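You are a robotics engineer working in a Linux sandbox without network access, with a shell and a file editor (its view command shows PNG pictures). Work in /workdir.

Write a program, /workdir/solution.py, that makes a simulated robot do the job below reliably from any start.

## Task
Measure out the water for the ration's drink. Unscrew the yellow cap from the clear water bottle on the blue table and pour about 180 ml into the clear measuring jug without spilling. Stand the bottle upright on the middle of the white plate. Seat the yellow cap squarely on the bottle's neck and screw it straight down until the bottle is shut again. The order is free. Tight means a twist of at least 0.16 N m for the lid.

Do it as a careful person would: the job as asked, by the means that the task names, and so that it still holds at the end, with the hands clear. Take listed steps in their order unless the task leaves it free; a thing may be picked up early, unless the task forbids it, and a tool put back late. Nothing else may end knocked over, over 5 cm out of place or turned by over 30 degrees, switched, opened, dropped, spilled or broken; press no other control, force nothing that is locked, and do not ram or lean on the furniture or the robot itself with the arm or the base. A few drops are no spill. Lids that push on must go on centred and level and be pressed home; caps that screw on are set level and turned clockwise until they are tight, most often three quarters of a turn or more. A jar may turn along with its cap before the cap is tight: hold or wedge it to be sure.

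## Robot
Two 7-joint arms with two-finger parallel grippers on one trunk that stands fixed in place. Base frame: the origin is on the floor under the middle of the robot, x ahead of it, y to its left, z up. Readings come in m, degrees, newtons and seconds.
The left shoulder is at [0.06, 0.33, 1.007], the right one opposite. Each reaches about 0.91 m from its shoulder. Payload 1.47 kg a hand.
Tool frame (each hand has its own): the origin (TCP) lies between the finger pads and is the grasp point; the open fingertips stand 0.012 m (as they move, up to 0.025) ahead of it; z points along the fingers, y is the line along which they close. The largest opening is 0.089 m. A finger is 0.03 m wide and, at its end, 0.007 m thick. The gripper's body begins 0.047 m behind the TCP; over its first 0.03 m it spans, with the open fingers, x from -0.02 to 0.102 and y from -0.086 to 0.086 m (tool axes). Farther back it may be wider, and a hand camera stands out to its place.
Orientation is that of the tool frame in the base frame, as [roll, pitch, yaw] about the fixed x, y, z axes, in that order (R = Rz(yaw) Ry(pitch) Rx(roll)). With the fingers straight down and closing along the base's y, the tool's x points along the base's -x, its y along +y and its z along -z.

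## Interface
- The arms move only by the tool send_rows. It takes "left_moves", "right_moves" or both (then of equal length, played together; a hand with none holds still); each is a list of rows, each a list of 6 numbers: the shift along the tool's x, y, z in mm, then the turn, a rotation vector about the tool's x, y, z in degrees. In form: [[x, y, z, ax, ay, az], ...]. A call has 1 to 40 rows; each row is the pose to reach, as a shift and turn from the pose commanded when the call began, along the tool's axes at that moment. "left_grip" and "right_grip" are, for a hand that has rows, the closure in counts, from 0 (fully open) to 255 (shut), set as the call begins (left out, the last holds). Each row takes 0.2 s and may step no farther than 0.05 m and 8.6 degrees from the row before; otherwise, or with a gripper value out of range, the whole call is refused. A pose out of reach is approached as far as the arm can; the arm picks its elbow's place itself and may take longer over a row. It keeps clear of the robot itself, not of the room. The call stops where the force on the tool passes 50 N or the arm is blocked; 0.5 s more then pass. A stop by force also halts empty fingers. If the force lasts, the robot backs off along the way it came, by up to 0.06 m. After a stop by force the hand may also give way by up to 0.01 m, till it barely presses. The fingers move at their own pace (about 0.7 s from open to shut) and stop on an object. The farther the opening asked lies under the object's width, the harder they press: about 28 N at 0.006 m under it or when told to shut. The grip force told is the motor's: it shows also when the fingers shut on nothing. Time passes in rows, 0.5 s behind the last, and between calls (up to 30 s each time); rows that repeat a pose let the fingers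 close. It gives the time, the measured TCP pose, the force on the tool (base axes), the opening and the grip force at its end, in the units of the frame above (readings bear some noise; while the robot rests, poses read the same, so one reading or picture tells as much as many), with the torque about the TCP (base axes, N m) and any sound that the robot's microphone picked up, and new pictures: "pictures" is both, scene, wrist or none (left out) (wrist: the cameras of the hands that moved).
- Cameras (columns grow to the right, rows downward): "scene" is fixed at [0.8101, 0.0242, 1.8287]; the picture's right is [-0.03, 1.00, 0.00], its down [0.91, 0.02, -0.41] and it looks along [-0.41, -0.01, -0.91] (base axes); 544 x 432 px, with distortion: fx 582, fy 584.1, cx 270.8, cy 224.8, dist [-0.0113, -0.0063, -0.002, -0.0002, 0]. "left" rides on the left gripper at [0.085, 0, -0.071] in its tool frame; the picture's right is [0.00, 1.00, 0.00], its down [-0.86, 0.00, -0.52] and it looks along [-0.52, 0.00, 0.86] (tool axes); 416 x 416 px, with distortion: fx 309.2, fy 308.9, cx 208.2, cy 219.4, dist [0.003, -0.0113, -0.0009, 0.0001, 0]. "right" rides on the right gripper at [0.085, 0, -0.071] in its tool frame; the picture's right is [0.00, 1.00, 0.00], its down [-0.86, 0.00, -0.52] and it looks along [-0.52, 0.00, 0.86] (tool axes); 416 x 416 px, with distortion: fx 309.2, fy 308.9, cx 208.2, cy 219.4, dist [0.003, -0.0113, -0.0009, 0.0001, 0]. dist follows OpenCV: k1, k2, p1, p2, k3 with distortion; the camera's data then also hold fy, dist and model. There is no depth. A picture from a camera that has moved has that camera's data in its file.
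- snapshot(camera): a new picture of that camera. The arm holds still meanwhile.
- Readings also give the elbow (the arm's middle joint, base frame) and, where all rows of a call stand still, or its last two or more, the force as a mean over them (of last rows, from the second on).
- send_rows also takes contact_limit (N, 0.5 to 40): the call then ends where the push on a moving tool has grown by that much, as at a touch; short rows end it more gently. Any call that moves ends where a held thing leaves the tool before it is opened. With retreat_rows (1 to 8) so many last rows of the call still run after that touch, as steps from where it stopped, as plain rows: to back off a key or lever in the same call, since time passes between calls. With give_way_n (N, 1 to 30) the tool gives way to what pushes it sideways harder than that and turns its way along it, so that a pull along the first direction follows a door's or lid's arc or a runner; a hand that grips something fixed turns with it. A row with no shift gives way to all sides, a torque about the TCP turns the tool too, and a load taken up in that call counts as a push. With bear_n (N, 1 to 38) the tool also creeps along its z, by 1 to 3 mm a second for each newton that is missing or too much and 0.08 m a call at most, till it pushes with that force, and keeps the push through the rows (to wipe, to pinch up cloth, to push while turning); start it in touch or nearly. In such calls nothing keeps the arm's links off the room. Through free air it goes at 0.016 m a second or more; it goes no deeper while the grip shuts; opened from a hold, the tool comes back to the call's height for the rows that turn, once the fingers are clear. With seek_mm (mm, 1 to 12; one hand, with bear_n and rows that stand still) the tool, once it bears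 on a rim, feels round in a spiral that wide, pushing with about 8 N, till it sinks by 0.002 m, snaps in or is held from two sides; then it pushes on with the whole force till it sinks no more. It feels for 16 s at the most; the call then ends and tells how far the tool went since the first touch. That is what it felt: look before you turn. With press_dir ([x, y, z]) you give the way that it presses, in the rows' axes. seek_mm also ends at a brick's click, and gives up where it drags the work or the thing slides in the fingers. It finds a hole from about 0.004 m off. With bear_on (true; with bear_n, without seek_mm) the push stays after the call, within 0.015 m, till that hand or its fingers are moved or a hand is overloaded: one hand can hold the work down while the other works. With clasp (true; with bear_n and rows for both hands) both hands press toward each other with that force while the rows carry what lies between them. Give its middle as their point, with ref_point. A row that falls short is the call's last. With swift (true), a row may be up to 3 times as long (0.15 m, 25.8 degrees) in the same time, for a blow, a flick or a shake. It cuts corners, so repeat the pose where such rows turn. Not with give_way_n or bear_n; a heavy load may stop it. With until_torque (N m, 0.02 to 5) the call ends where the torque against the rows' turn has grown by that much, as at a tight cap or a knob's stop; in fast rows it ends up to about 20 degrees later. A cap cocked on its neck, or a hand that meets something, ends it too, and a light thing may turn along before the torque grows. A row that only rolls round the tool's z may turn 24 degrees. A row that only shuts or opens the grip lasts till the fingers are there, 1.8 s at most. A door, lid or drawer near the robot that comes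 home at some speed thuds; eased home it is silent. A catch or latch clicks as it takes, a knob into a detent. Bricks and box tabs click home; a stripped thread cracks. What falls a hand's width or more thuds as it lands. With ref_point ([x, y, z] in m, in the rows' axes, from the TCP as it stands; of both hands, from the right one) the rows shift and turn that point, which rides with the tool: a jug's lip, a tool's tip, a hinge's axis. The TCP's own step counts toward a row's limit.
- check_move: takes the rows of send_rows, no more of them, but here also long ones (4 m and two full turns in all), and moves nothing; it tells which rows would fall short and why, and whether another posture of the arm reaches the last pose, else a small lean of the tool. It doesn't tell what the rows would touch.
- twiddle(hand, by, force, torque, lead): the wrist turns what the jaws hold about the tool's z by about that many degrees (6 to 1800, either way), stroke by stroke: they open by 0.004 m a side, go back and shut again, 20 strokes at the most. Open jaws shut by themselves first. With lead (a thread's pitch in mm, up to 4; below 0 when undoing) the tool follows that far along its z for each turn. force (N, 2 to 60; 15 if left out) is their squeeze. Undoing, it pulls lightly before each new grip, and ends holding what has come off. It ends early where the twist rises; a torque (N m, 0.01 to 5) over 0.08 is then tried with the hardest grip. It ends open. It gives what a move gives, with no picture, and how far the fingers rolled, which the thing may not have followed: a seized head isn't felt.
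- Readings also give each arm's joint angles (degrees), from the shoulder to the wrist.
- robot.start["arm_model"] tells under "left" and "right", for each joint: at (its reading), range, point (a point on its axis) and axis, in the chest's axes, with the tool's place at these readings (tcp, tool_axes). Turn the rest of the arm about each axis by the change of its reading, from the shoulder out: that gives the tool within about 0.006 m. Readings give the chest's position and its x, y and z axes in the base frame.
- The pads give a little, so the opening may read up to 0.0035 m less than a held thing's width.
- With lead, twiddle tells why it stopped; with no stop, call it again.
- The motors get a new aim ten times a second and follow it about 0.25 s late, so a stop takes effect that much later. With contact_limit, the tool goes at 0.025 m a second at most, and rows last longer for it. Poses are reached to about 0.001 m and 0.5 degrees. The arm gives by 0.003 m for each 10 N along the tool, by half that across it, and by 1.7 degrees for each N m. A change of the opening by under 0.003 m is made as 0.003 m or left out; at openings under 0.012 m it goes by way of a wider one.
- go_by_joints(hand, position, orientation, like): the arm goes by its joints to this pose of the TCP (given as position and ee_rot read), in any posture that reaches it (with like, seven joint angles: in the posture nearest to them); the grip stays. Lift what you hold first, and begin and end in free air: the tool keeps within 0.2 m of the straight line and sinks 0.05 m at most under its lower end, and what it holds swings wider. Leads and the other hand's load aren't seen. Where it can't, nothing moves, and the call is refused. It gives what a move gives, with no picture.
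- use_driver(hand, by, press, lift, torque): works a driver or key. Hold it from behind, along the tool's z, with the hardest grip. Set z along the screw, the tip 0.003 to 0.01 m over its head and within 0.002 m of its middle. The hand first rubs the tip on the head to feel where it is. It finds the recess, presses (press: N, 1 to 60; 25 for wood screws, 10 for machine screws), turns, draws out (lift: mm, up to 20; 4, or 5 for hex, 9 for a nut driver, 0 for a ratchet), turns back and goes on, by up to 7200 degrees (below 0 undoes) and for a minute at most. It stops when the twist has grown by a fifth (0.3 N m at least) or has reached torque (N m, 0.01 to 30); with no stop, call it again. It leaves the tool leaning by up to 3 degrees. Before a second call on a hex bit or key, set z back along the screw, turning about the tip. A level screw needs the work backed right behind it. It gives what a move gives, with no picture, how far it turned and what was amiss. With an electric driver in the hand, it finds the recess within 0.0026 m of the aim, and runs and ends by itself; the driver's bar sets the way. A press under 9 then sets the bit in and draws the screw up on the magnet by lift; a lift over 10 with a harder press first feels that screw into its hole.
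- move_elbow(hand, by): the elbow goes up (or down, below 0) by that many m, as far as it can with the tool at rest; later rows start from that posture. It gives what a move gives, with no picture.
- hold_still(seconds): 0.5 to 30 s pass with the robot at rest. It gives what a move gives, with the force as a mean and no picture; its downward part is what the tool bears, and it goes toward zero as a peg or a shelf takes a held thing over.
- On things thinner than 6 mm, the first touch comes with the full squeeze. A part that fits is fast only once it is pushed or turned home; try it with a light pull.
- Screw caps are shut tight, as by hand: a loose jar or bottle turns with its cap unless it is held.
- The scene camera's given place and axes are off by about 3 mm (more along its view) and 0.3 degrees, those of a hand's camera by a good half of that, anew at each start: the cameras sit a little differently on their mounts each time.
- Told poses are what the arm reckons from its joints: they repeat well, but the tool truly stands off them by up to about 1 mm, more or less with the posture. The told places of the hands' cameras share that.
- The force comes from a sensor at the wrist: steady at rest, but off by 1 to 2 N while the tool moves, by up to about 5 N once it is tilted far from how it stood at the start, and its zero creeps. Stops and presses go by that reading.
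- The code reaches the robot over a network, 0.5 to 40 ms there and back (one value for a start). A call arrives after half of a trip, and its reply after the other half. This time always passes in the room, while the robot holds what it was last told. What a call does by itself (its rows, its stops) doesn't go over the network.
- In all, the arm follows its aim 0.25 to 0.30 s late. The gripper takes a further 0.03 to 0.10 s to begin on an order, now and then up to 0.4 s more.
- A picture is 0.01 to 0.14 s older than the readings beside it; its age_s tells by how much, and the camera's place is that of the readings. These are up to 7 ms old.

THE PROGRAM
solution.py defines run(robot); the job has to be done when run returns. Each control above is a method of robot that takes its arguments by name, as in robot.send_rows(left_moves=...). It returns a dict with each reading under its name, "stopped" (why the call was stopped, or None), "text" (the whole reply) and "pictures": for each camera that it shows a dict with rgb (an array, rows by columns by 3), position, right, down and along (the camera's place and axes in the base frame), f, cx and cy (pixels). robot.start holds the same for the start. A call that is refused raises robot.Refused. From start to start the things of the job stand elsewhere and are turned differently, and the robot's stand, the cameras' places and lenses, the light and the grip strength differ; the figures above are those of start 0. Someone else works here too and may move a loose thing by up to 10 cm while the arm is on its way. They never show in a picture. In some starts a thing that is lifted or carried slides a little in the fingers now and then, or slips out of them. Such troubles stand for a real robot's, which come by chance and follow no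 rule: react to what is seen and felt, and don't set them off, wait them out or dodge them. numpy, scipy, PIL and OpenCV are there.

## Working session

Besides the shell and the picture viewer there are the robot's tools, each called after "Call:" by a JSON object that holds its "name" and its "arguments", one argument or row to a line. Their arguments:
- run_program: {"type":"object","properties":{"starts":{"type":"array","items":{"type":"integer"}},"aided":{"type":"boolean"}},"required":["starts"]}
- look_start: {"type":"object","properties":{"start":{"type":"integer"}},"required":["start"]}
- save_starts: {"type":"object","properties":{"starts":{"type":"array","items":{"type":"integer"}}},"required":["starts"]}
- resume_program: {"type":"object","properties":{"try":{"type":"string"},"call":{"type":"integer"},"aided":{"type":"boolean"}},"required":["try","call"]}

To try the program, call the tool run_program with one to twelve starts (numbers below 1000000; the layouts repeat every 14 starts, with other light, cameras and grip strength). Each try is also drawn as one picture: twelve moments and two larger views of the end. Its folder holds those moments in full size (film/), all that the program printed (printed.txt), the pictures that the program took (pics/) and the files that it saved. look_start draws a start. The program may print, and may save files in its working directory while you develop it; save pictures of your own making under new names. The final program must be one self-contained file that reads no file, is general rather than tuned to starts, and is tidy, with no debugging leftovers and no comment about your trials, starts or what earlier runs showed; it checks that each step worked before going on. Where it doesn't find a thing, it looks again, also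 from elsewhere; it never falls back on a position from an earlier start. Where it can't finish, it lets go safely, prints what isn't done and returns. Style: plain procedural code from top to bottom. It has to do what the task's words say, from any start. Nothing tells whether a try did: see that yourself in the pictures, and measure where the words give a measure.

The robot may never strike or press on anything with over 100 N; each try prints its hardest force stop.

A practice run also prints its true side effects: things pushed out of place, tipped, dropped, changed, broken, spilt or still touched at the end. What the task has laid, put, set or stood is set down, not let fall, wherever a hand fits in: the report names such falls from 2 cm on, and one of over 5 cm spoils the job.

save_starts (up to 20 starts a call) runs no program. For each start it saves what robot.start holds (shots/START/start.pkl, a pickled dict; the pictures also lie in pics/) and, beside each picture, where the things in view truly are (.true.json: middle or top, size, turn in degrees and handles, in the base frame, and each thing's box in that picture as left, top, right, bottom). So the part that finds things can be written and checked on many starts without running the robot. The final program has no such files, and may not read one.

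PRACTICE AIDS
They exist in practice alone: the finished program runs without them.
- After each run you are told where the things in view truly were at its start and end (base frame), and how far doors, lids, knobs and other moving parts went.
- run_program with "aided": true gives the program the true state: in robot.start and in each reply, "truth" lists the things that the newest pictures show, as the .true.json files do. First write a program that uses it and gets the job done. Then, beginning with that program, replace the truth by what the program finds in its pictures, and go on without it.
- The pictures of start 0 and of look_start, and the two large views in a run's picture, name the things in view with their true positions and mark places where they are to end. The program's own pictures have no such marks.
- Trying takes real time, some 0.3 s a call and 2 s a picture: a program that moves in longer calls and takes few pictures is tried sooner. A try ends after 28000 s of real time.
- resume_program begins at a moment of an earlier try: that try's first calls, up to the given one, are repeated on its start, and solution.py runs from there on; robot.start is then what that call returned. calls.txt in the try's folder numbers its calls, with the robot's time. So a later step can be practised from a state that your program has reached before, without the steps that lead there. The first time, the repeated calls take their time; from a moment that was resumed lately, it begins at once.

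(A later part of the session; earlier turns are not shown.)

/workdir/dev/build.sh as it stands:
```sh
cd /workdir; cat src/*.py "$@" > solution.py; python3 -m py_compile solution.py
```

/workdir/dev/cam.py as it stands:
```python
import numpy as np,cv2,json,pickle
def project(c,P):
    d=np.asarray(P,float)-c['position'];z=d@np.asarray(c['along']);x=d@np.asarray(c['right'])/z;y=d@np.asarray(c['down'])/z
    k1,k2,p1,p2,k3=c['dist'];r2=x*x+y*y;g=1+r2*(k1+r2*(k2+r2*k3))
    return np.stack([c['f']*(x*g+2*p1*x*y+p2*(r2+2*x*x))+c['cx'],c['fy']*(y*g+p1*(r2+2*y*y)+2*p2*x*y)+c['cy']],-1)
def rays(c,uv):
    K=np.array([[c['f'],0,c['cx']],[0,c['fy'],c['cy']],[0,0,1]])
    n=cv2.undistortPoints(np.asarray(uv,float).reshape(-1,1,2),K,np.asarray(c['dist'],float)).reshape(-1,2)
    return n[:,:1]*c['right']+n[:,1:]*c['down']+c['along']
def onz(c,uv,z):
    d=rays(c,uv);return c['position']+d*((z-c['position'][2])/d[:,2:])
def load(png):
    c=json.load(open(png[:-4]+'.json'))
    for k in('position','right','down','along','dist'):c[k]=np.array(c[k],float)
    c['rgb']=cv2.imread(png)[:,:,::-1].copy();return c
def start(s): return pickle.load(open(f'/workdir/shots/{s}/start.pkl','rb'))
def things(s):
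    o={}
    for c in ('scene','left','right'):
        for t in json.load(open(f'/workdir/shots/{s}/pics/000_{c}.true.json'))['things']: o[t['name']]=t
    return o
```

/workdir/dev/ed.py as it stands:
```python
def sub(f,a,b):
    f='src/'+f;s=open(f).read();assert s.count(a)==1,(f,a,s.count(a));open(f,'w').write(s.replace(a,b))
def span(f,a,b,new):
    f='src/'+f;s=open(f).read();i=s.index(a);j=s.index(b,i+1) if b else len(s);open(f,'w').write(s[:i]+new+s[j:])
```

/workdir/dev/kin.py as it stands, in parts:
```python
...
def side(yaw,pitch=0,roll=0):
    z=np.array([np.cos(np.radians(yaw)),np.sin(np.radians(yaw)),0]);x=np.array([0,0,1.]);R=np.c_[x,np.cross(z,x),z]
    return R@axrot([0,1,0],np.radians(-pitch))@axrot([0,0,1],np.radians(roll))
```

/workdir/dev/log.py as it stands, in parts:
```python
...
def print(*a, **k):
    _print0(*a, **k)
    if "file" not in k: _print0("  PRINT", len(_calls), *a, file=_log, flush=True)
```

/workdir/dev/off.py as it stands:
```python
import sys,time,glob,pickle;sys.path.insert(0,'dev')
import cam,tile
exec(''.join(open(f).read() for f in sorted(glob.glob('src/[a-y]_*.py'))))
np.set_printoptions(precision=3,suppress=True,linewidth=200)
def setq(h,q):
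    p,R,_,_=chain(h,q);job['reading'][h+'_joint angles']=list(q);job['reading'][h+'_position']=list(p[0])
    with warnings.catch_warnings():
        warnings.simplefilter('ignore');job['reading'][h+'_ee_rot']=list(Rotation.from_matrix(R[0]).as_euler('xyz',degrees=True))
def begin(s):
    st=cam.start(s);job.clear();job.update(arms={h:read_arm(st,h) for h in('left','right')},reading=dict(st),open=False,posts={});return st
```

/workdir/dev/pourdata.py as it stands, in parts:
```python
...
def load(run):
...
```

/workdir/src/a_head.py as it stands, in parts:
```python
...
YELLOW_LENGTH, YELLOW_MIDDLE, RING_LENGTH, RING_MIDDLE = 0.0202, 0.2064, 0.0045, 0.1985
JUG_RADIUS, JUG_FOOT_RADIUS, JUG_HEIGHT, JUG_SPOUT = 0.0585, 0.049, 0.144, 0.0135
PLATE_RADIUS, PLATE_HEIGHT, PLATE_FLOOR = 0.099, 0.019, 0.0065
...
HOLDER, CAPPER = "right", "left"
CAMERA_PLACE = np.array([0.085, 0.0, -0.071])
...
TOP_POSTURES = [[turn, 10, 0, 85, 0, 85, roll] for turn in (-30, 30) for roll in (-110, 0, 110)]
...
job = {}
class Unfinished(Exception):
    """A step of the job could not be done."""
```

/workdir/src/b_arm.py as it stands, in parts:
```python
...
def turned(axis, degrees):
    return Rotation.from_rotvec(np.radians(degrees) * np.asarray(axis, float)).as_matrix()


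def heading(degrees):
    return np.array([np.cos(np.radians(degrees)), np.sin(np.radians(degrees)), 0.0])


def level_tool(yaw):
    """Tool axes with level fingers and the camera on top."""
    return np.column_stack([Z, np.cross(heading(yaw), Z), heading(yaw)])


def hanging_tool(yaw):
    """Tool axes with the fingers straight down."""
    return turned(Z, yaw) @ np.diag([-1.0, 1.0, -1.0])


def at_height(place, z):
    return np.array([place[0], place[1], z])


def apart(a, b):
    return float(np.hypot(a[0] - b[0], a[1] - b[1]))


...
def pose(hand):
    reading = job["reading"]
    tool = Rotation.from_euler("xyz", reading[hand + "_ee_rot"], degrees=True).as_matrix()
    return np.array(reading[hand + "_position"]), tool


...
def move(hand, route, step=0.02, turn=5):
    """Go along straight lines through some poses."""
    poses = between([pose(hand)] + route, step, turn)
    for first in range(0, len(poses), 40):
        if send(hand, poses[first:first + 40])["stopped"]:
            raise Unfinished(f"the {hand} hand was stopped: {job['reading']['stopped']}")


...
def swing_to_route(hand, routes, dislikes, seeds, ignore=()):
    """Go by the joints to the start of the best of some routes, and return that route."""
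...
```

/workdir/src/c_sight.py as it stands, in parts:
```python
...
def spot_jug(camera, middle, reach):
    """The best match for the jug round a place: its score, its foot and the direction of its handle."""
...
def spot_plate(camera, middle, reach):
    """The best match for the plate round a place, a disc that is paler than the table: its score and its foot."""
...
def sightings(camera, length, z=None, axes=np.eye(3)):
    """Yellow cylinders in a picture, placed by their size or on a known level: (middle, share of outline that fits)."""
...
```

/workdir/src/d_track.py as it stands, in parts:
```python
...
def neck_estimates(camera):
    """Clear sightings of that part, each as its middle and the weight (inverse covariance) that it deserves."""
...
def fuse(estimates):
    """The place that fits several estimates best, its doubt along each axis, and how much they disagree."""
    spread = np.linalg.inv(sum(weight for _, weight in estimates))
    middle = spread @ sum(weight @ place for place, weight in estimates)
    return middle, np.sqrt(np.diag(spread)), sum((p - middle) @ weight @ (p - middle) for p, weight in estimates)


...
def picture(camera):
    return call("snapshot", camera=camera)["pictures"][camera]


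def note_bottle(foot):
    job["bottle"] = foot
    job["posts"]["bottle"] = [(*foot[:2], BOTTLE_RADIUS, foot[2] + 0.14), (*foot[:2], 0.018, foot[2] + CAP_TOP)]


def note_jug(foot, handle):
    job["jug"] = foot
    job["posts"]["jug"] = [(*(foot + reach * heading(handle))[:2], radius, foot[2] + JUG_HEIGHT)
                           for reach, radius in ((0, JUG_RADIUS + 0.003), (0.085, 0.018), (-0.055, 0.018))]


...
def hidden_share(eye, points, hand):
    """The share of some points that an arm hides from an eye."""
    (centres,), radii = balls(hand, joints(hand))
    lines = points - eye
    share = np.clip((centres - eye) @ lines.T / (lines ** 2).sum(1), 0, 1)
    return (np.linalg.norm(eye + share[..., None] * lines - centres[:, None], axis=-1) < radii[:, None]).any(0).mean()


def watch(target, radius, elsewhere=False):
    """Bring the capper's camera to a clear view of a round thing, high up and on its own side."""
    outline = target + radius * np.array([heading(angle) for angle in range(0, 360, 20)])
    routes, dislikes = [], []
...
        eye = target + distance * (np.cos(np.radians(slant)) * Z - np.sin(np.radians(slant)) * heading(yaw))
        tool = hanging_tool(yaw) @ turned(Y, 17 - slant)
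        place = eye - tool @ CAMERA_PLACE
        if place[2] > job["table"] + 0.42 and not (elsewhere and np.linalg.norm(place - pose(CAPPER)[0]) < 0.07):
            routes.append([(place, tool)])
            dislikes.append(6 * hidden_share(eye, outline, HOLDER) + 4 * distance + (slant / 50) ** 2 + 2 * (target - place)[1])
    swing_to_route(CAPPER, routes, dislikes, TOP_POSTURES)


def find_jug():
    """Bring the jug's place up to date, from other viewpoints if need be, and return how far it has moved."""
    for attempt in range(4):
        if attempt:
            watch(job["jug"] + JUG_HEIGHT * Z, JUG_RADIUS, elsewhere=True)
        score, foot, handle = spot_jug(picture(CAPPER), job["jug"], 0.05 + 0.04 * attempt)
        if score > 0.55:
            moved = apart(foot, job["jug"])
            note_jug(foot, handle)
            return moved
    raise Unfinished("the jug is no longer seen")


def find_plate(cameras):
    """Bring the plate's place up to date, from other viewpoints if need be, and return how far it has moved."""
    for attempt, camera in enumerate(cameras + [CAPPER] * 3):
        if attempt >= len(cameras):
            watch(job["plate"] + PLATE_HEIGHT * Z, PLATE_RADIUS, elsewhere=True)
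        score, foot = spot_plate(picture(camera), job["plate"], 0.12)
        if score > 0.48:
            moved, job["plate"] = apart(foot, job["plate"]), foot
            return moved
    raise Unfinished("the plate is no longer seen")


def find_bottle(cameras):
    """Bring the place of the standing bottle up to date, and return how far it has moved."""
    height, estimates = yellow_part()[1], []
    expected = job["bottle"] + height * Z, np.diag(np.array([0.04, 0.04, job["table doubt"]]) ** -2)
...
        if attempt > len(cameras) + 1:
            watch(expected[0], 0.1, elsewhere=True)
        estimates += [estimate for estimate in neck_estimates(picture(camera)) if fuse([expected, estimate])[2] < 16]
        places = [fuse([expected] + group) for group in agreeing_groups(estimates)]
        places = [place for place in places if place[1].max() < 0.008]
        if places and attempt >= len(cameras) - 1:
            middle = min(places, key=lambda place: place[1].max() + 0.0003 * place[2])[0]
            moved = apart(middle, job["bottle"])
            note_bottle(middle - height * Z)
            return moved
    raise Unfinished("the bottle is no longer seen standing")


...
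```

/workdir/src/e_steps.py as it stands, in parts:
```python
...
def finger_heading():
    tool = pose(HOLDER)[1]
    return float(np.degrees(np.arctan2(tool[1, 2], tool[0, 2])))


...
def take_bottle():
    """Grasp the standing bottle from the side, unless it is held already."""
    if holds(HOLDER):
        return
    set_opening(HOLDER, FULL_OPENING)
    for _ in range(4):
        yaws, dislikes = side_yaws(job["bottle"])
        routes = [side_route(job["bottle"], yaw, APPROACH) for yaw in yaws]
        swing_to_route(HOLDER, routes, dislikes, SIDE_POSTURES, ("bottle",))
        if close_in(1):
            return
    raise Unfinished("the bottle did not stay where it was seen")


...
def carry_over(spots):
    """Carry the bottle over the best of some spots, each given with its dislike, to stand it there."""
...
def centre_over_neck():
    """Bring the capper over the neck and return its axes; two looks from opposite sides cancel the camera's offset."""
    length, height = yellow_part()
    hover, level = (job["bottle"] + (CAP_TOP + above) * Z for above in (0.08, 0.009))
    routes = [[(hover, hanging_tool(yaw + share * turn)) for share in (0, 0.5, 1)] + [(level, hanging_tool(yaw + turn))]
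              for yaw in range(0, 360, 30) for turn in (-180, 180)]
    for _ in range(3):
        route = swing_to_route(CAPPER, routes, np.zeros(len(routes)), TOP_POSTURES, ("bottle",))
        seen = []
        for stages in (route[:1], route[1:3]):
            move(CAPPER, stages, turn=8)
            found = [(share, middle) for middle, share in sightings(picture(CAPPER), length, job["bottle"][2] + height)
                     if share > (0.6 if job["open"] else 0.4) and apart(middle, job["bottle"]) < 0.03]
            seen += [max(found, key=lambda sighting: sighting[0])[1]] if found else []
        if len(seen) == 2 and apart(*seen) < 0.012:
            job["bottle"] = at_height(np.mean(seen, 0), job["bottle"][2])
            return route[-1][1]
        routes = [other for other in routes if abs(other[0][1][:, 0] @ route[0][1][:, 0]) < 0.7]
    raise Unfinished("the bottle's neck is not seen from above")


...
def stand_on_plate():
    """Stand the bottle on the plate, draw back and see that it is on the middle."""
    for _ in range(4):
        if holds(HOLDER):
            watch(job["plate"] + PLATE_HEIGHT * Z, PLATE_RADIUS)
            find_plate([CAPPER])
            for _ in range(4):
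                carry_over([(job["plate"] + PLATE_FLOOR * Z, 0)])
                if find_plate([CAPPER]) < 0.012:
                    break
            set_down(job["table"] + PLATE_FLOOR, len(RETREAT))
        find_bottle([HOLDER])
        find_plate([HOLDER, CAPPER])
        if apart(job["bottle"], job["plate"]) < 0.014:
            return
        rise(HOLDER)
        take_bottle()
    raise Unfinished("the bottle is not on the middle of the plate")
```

View /workdir/dev/v.png

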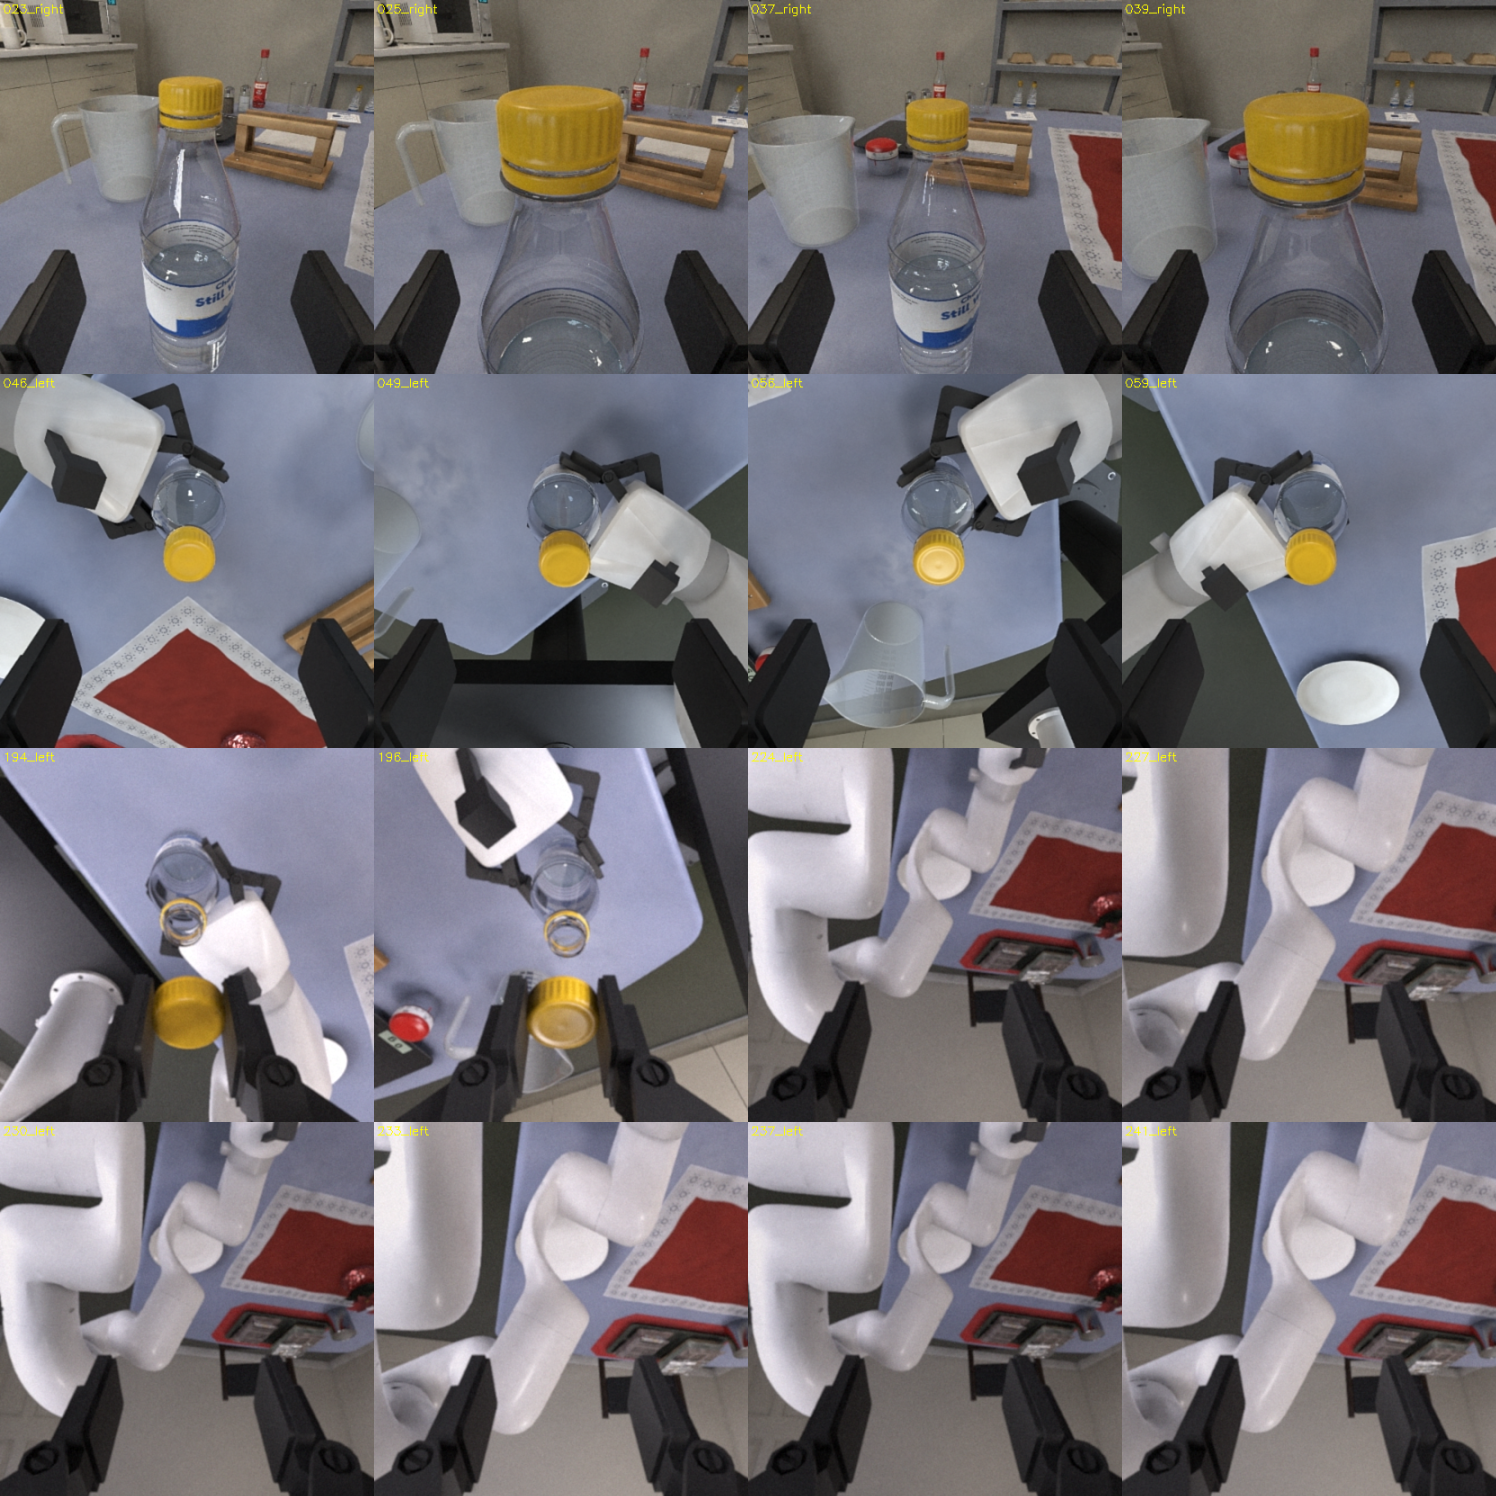

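```bash
cd /workdir && cat > dev/t25.py <<'E'
exec(open('dev/off.py').read())
begin(0)
for f in ['046','049','056','059']:
    c=cam.load(f'runs/029_start19/pics/{f}_left.png');mid=np.array([0.574,-0.009,0.75+YELLOW_MIDDLE])
    print(f,[[((1000*(m-mid)).round(1),round(float(q),2)) for m,q in sightings(c,YELLOW_LENGTH,z) if apart(m,mid)<0.05] for z in (mid[2]-0.003,mid[2],mid[2]+0.003,None)])
E
python3 dev/t25.py; grep -h "^centre_over" runs/02[6-9]*/log.txt | cut -c17-
```

```text
046 [[(array([ 0.9,  2.2, -3. ]), 0.25)], [(array([-0.7,  2.2,  0. ]), 0.79)], [(array([-2.3,  2.3,  3. ]), 0.98)], [(array([-2.1,  2.2,  2.6]), 0.96)]]
049 [[(array([ 0. ,  0.8, -3. ]), 0.31)], [(array([1.6, 0.8, 0. ]), 0.71)], [(array([3.4, 0.7, 3. ]), 0.96)], [(array([3.4, 0.7, 3. ]), 0.96)]]
056 [[(array([-0.4,  1.6, -3. ]), 0.44)], [(array([0.4, 0.3, 0. ]), 0.94)], [(array([ 1.4, -1.2,  3. ]), 1.0)], [(array([ 1. , -0.6,  1.7]), 1.0)]]
059 [[(array([ 1.7,  1.6, -3. ]), 0.19)], [(array([0.9, 2.9, 0. ]), 0.67)], [(array([0. , 4.4, 3. ]), 0.88)], [(array([-0.3,  4.9,  4.1]), 0.92)]]
 28 bottle err [-1.5  0.1  1.8] 0.75 0.98
 24 bottle err [-0.2  0.6  0.3] 0.83 0.73
 145 bottle err [-0.2  0.1 -0.3] 1.00/0.62 1.00
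 26 bottle err [ 0.9 -0.  -0.6] 1.00 0.81
 147 bottle err [ 0.7 -0.2 -0.5] 1.00 1.00
 24 bottle err [0.6 0.6 0.9] 0.54 0.48
 151 bottle err [ 0.7  0.7 -0.7] 1.00 1.00/0.48
 28 bottle err [-1.2  0.4  1.8] 0.75 1.00
 44 bottle err [ 0.   0.7 -2.8] 0.90 0.92
 165 bottle err [ 0.9  0.4 -0.6] 1.00 1.00/0.56
 32 bottle err [ 0.4  0.2 -0.9] 1.00 0.83
 152 bottle err [-0.1  0.3  0.1] 1.00 1.00/0.54
 23 bottle err [-1.1 -0.5 -0.3] 1.00 0.77
 144 bottle err [-0.8 -0.7 -0.2] 1.00 0.74
 23 bottle err [-0.5 -0.6  1.3] 0.92 0.94
 144 bottle err [ 0.  -1.   1.5] 1.00 1.00
 27 bottle err [-1.2  0.9  2.1] 0.77 0.94
 151 bottle err [-0.6  1.   1.5] 0.88 1.00
 25 bottle err [-0.3 -0.9 -1.5] 0.90 0.90
 147 bottle err [-0.1 -0.5  0.3] 0.96 1.00
 41 bottle err [-0.1 -0.7  0.2] 0.92 0.73
 165 bottle err [ 0.1 -0.9  1. ] 0.96/0.46 1.00/0.58
 24 bottle err [-1.   0.4  0.7] 0.90 0.85
 147 bottle err [-0.3  0.4  0.7] 1.00 1.00/0.44
 35 bottle err [-0.6 -0.7  0.1] 0.96 0.83
 175 bottle err [-0.4 -1.3  2.9] 0.85/0.50 1.00/0.44
 43 bottle err [-0.3  0.1  0.1] 0.98 0.92
 163 bottle err [0.4 0.4 1. ] 0.96 1.00
 25 bottle err [-0.1 -0.6 -1.8] 0.92 0.98
 146 bottle err [-0.1 -0.  -0.7] 0.88 1.00
 27 bottle err [0.4 0.3 0.6] 0.98 0.88
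 148 bottle err [ 0.6 -0.4  1.2] 1.00 1.00/0.46
 48 bottle err [-0.6 -0.7  1.1] 0.92 1.00
 168 bottle err [-0.2 -0.3  1.4] 1.00 1.00/0.48
 25 bottle err [ 0.5 -0.3  1.1] 0.81 0.62
 148 bottle err [-0.3 -0.3  1.2] 1.00 1.00/0.42
```

```bash
cd /workdir && python3 - <<'E'
exec(open('dev/ed.py').read())
sub('d_track.py','''            moved = apart(middle, job["bottle"])
            note_bottle(middle - height * Z)
            return moved
''','''            if "shut top" not in job:  # until the cap has been felt, the table's height is known only by sight
                job["table"] = job["bottle"][2] = middle[2] - height
            moved = apart(middle, job["bottle"])
            note_bottle(at_height(middle, job["bottle"][2]))
            return moved
''')
span('d_track.py','def watch','def find_bottle','''def watch(target, radius, elsewhere=False):
    """Bring the capper's camera to a clear view of a round thing, high up and on its own side."""
    job["tried views"] = job.get("tried views", []) + [pose(CAPPER)[0]] if elsewhere else []
    outline = target + radius * np.array([heading(angle) for angle in range(0, 360, 20)])
    routes, dislikes = [], []
    for yaw, slant, distance in itertools.product(range(-135, 46, 30), (15, 30, 45, 60), (0.38, 0.5, 0.62, 0.78)):
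        eye = target + distance * (np.cos(np.radians(slant)) * Z - np.sin(np.radians(slant)) * heading(yaw))
        tool = hanging_tool(yaw) @ turned(Y, 17 - slant)
        place = eye - tool @ CAMERA_PLACE
        if place[2] > job["table"] + 0.42:
            stale = sum(np.exp(-(np.linalg.norm(place - tried) / 0.15) ** 2) for tried in job["tried views"])
            routes.append([(place, tool)])
            dislikes.append(6 * hidden_share(eye, outline, HOLDER) + 4 * distance + (slant / 50) ** 2
                            + 2 * (target - place)[1] + 4 * stale)
    swing_to_route(CAPPER, routes, dislikes, TOP_POSTURES)


def looks(cameras, target, radius):
    """Pictures of a round thing, as long as more are asked for: by these cameras, the others, then from elsewhere."""
    for camera in dict.fromkeys(cameras + [CAPPER, "scene"]):
        yield picture(camera)
    for _ in range(3):
        watch(target, radius, elsewhere=True)
        yield picture(CAPPER)


def find_jug():
    """Bring the jug's place up to date, and return how far it has moved."""
    for camera in looks([CAPPER], job["jug"] + JUG_HEIGHT * Z, JUG_RADIUS):
        score, foot, handle = spot_jug(camera, job["jug"], 0.05)
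        if score > 0.57:
            moved = apart(foot, job["jug"])
            note_jug(foot, handle)
            return moved
    raise Unfinished("the jug is no longer seen")


def find_plate(cameras):
    """Bring the plate's place up to date, and return how far it has moved."""
    for camera in looks(cameras, job["plate"] + PLATE_HEIGHT * Z, PLATE_RADIUS):
        score, foot = spot_plate(camera, job["plate"], 0.12)
        if score > 0.52:
            moved, job["plate"] = apart(foot, job["plate"]), foot
            return moved
    raise Unfinished("the plate is no longer seen")


''')
sub('d_track.py','''    for attempt, camera in enumerate(cameras + [CAPPER, "scene"] + [CAPPER] * 3):
        if attempt > len(cameras) + 1:
            watch(expected[0], 0.1, elsewhere=True)
        estimates += [estimate for estimate in neck_estimates(picture(camera)) if fuse([expected, estimate])[2] < 16]
''','''    for attempt, camera in enumerate(looks(cameras, expected[0], 0.1)):
        estimates += [estimate for estimate in neck_estimates(camera) if fuse([expected, estimate])[2] < 16]
''')
sub('e_steps.py','''            found = [(share, middle) for middle, share in sightings(picture(CAPPER), length, job["bottle"][2] + height)
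                     if share > (0.6 if job["open"] else 0.4) and apart(middle, job["bottle"]) < 0.03]
''','''            found = sightings(picture(CAPPER), length, job["bottle"][2] + height if job["open"] else None)
            found = [(share, middle) for middle, share in found if share > 0.6 and apart(middle, job["bottle"]) < 0.03]
''')
sub('e_steps.py','''            find_plate([CAPPER])
            for _ in range(4):
                carry_over([(job["plate"] + PLATE_FLOOR * Z, 0)])
                if find_plate([CAPPER]) < 0.012:
                    break
''','''            for _ in range(4):
                carry_over([(job["plate"] + PLATE_FLOOR * Z, 0)])
                if find_plate([CAPPER]) < 0.015:
                    break
            move(HOLDER, [(at_height(job["plate"], pose(HOLDER)[0][2]), level_tool(finger_heading()))])
''')
E
grep -h "^find_plate" runs/02[6-9]*/log.txt | cut -c11- | awk '{printf "%s | ", $0}'; echo; grep -h "^find_jug" runs/02[6-9]*/log.txt | sed 's/.*\] //' | sort | uniq -c | awk '{printf "%s | ", $0}' | tr -s ' '; echo; grep -h "^find_mouth" runs/02[6-9]*/log.txt | cut -c11-| awk '{printf "%s | ", $0}'
```

```text
 172 plate err [-2.4 -1.7 -0.3] 0.79 |  174 plate err [-2.4 -1.7 -0.3] 0.79 |  181 plate err [-0.4  2.3 -0.3] 0.79 |  176 plate err [-0.8  3.1 -0.7] 0.59 |  178 plate err [-2.8  3.1 -0.7] 0.85 |  184 plate err [ 1.2 -0.9 -0.7] 0.71 |  188 plate err [ 0.6 -1.8 -0.6] 0.88 |  190 plate err [ 0.6 -1.8 -0.6] 0.85 |  196 plate err [ 2.6  4.2 -0.6] 0.79 |  187 plate err [ 5.7 -1.2 -0.7] 0.86 |  189 plate err [ 3.7 -1.2 -0.7] 0.75 |  195 plate err [ 1.7 -3.2 -0.7] 0.77 |  175 plate err [-2.2  0.1 -1.6] 0.89 |  177 plate err [-2.2  2.1 -1.6] 0.85 |  183 plate err [ 1.8  0.1 -1.6] 0.73 |  171 plate err [ 2.7 -2.  -0.8] 0.86 |  173 plate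 err [-1.3  0.  -0.8] 0.75 |  186 plate err [-1.3  0.  -0.8] 0.83 |  182 plate err [ 0.4 -0.4 -1.3] 0.87 |  184 plate err [ 0.4 -0.4 -1.3] 0.80 |  190 plate err [-1.6  1.6 -1.3] 0.75 |  181 plate err [1.6 0.4 0.4] 0.62 |  183 plate err [-2.4 -1.6  0.4] 0.78 |  189 plate err [-0.4  4.4  0.4] 0.77 |  199 plate err [-1.4 -1.7 -0.4] 0.62 |  201 plate err [-1.4 -1.7 -0.4] 0.82 |  207 plate err [ 0.6  0.3 -0.4] 0.77 |  177 plate err [-3.7  0.5 -1.5] 0.87 |  179 plate err [-5.7  2.5 -1.5] 0.77 |  185 plate err [-1.7  0.5 -1.5] 0.75 |  209 plate err [-1.7  4.2 -0.7] 0.87 |  211 plate err [-1.7  4.2 -0.7] 0.74 |  216 plate err [ 2.3  0.2 -0.7] 0.76 |  182 plate err [ 2.4 -4.2 -0.5] 0.86 |  184 plate err [ 2.4 -4.2 -0.5] 0.75 |  190 plate err [ 0.4 -0.2 -0.5] 0.78 |  184 plate err [-1.6 -0.1 -0.2] 0.90 |  186 plate err [-1.6 -2.1 -0.2] 0.84 |  192 plate err [-1.6 -0.1 -0.2] 0.77 |  204 plate err [-1.9  1.1 -0.5] 0.88 |  206 plate err [-1.9  1.1 -0.5] 0.85 |  212 plate err [ 2.1  3.1 -0.5] 0.74 |  182 plate err [-0.1 -6.9 -0.5] 0.85 |  184 plate err [-2.1 -6.9 -0.5] 0.74 |  190 plate err [ 1.9 -0.9 -0.5] 0.71 | 
 1 0.00 0.89 | 1 0.33 0.85 | 1 0.49 0.84 | 1 0.50/0.90 1.00 0.67 0.90 0.87 0.33 0.48 0.53 0.63 0.90 1.00 0.67 1.00 0.67 0.89 0.87 0.33 0.87 0.37 0.48 0.53 0.63 0.43 0.75 0.82 | 1 0.52/0.75/0.52 1.00 0.71 0.52/0.75/0.52 1.00 0.71 1.00 0.65 0.72 0.59 0.39 0.43 0.41 0.44 0.45 0.77 0.41 0.84 0.84 | 1 0.54/0.52/1.00 1.00 1.00 0.71 0.86 0.54 0.49 0.54 0.60 1.00 1.00 1.00 1.00 1.00 0.71 0.86 0.54 0.87 0.64 0.49 0.54 0.60 0.51 0.69 0.74 | 1 0.61 | 1 0.64 | 3 0.65 | 3 0.66 | 2 0.67 | 1 0.68 | 1 0.69 | 2 0.70 | 3 0.72 | 2 0.73 | 2 0.74 | 3 0.76 | 3 0.77 | 1 0.78 | 2 0.79 | 2 0.80 | 2 0.81 | 3 0.82 | 3 0.83 | 9 0.84 | 7 0.85 | 17 0.86 | 6 0.87 | 3 0.88 | 8 0.89 | 6 0.90 | 8 0.91 | 1 0.96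 1.00 1.00 0.85 0.87 0.36 0.79 0.40 0.79 0.88 | 1 0.98 1.00 - 0.87 0.89 0.43 0.59 0.46 0.82 0.85 | 1 0.98 1.00 1.00 0.85 0.87 0.34 0.75 0.44 0.79 0.87 | 1 1.00 - 0.83 0.87 0.89 0.35 0.84 0.51 0.66 0.82 | 1 1.00 - 1.00 1.00 - 1.00 1.00 1.00 0.87 0.87 0.38 0.88 0.61 0.75 0.46 0.83 0.44 0.85 0.91 | 1 1.00 0.44 1.00 0.89 0.74 0.43 0.81 0.63 0.75 0.86 | 1 1.00 0.44/1.00 0.60 0.90 0.89 0.32 0.79 0.45 0.60 0.84 | 1 1.00 0.88 1.00 0.89 0.90 0.37 0.80 0.52 0.63 0.86 | 1 1.00 1.00 - 1.00 1.00 - 1.00 - 0.67 0.50 0.48 0.48 0.44 0.70 0.50 0.68 0.39 0.76 0.77 | 1 1.00 1.00 1.00 0.89 0.87 0.39 0.80 0.39 0.63 0.79 | 1 1.00 1.00 1.00 0.90 0.87 0.57 0.84 0.54 0.78 0.87 | 
 85 from jug [-21.  -3.   3.] - |  78 from jug [-20.  -3.   1.] - |  81 from jug [-21.  -3.  -3.] - |  79 from jug [-21.  -3.   3.] - |  85 from jug [-21.  -3.   7.] - |  98 from jug [-24.  -3.  -8.] - |  87 from jug [-23.  -4.  -4.] - |  77 from jug [-18.  -2.   8.] - |  77 from jug [-19.  -3.   1.] - |  84 from jug [-20.  -3.   8.] - |  79 from jug [-13.  -2.   1.] - |  97 from jug [-15.  -2.   5.] - |  78 from jug [-20.  -3.   9.] - |  91 from jug [-34.  -5.  11.] - |  109 from jug [-26.  -4.  19.] - |  97 from jug [-15.  -2.   2.] - |  79 from jug [-24.  -3. -10.] - |  82 from jug [-17.  -3.   4.] - |  102 from jug [-19.  -3.   1.] - |  80 from jug [-18.  -2.   4.] - | 
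```

```bash
cd /workdir && python3 - <<'E'
exec(open('dev/ed.py').read())
sub('d_track.py','''        score, foot, handle = spot_jug(camera, job["jug"], 0.05)
        if score > 0.57:
            moved = apart(foot, job["jug"])
''','''        score, foot, handle = spot_jug(camera, job["jug"], 0.1)
        moved = apart(foot, job["jug"])
        if score > (0.55 if moved < 0.015 else 0.66):
''')
sub('d_track.py','''        if score > 0.52:
            moved, job["plate"] = apart(foot, job["plate"]), foot
''','''        moved = apart(foot, job["plate"])
        if score > (0.5 if moved < 0.015 else 0.6):
            job["plate"] = foot
''')
E
sh dev/build.sh dev/log.py;  sed -n '/^open_bottle/,/^measure_out/p' runs/029_start17/log.txt | grep -v "^take_b\|^stand_for" | cut -c1-200; python3 dev/t19.py '011_*' '02[6-9]*' 2>&1 | grep "runs/02" | cut -c1-220
```

```text
open_bottle 3-51 t 104.0  L [ 50  34 -32  58  17  92 163] R [  57   48  -39  124  149   92 -148]
weigh_bottle 51-81 t 137.9 286.7822
watch 81-85 t 143.0 
    ~ true water bottle inhand [17. -1. 10. -0.] call 86
    ~ true lid inhand [-0.  0. 14. -0.] call 86
find_jug 85 jug err [ 1.2  3.4 -0.7] 0.86
carry 86-87 t 152.0  L [ 20 -15  -8  94  -3 102 146] R [  93   13  -33  124  146   53 -150]
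    ~ true water bottle inhand [ 1. -0. 11.  2.] call 88
find_jug 87 jug err [ 1.2  3.4 -0.7] 0.84
find_jug 89 jug err [ 2.7  3.4 -0.7] 0.70
find_mouth 91 from jug [-34.  -5.  11.] -
carry 92-93 t 170.2  L [ 20 -15  -8  94  -3 102 146] R [  60   38  -43  126  145   86 -146]
   call 94 send_rows right t 177.3 STOP stopped in row 33 (right hand): touch  [0.5872, 0.0183, 0.8565] [0.5, 0.5, 0.3] [-0.1, 0.08, 0.02] 0.0592 None
set_down 93-96 t 181.5 
    ~ true water bottle at [594.  33. 856.   0.] call 97
find_bottle 96 bottle err [-0.4 -0.  -0.3] 1.00/0.62
find_bottle 98 bottle err [ -4.  -16.1   3.7] 0.93/0.88
close_in 96-101 t 186.5 True L [ 20 -15  -8  94  -3 102 146] R [  57   48  -39  122  149   91 -148]
watch 101-103 t 189.1 
    ~ true water bottle inhand [14.  0. 16.  0.] call 104
find_jug 103 jug err [ 1.2  3.4 -0.7] 0.84
carry 104-105 t 197.9  L [ 19 -14  -8  95  -3 101 146] R [  94   14  -34  124  146   54 -150]
    ~ true water bottle inhand [10. -0. 17. -0.] call 106
find_jug 105 jug err [ 1.2  3.4 -0.7] 0.85
find_jug 107 jug err [ 2.7  1.9 -0.7] 0.76
find_mouth 109 from jug [-26.  -4.  19.] -
bring_to_jug 81-109 t 203.0 
pour 109-136 t 233.9 284.4832
carry 136-137 t 242.2  L [ 19 -14  -8  95  -3 101 146] R [  62   38  -44  125  145   85 -145]
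   call 138 send_rows right t 251.4 STOP stopped in row 40 (right hand): touch  [0.5902, 0.0169, 0.8464] [0.8, 0.7, 0.8] [-0.04, 0.02, 0.04] 0.0592 None
set_down 137-140 t 255.4 
    ~ true water bottle at [598.  32. 856.   0.] call 141
find_bottle 140 bottle err [-0.6 -0.1 -0.4] 1.00/0.62
find_bottle 142 bottle err [ -3.9 -12.1   2.9] 0.93/0.88
close_in 140-145 t 260.5 True L [ 19 -14  -8  95  -3 101 146] R [  58   48  -40  122  151   90 -147]
weigh_bottle 145-175 t 294.1 107.0336
  PRINT 175 By the bottle's weight, the jug holds 177 ml.
measure_out 51-175 t 294.1 
runs/026_start4 W0 244 lean -0.11 poured 180 weigh res [-31.   1.   0.   1.  29.]
runs/026_start9 W0 276 lean 0.07 poured 188 weigh res [ 29.  -7.  -1.   4. -12.  12. -12.  -0. -10.  -1.]
runs/027_start10 W0 279 lean 0.05 poured 179 weigh res [ -2.   3.  -5.  -9.  10.  -9. -17. -12.  25.   4.]
runs/027_start11 W0 283 lean -0.18 poured 183 weigh res [ 34.   9. -14. -16. -19.  -1.  -4.  20.  -6.  -0.]
runs/027_start4 W0 242 lean -0.1 poured 179 weigh res [-0.  1.  2.  2. -0.]
runs/027_start6 W0 258 lean -0.23 poured 176 weigh res [-11.   3.  25. -24. -11.   5.   7.   1.   7.  -8.]
runs/028_start10 W0 284 lean 0.03 poured 181 weigh res [-10.  15. -15.  25. -12.  -1.  -6. -27.   5.  18.]
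runs/028_start12 W0 242 lean 0.1 poured 183 weigh res [ -9.   0.  -3.  17.  -6.   2.   2.   1.   3. -15.]
runs/028_start2 W0 292 lean -0.22 poured 172 weigh res [ 22. -43.  -8.  -1.   3.  -3.  29.  -3.  11. -19.]
runs/028_start4 W0 228 lean 0.2 poured 182 weigh res [ -7.   2.  -2. -12.  13.  -3.  -2.  -1.  -0.  -1.]
runs/029_start14 W0 241 lean 0.04 poured 181 weigh res [14. -4. -0. -7. -5.  3. -9.  4. -3.  2.]
runs/029_start15 W0 235 lean 0.08 poured 173 weigh res [ 14.   1. -39.  -4.  11.   4.   6.   3.   3. -13.]
runs/029_start16 W0 233 lean 0.02 poured 182 weigh res [-13.  17.   2.  -8.   0.   3.  -7.   1.   2.  -4.]
runs/029_start17 W0 267 lean -0.19 poured 181 weigh res [ 6. -9.  1. -6. 17.  1. -1.  4.  3. -1.]
runs/029_start20 W0 237 lean 0.19 poured 178 weigh res [ 0. -1.  2. -2. -9. -2. -5. -1. -2. -1.]
runs/029_start21 W0 238 lean -0.08 poured 180 weigh res [  3.  -5.  -2.  11. -13.   1. -13.  -6.  -7.  23.]
runs/029_start22 W0 251 lean 0.01 poured 180 weigh res [ -6.   2.  -4.  16. -11.  -3.  -3.   1.  -5.   8.]
runs/029_start27 W0 281 lean 0.21 poured 174 weigh res [  7. -37.   4.   5.   3.   0.  -8.  -1.   2.  -3.]
runs/029_start38 W0 221 lean 0.06 poured 181 weigh res [-13. -25.  16.  24.   0.  -6.   9.   3. -19.  -1.]
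```

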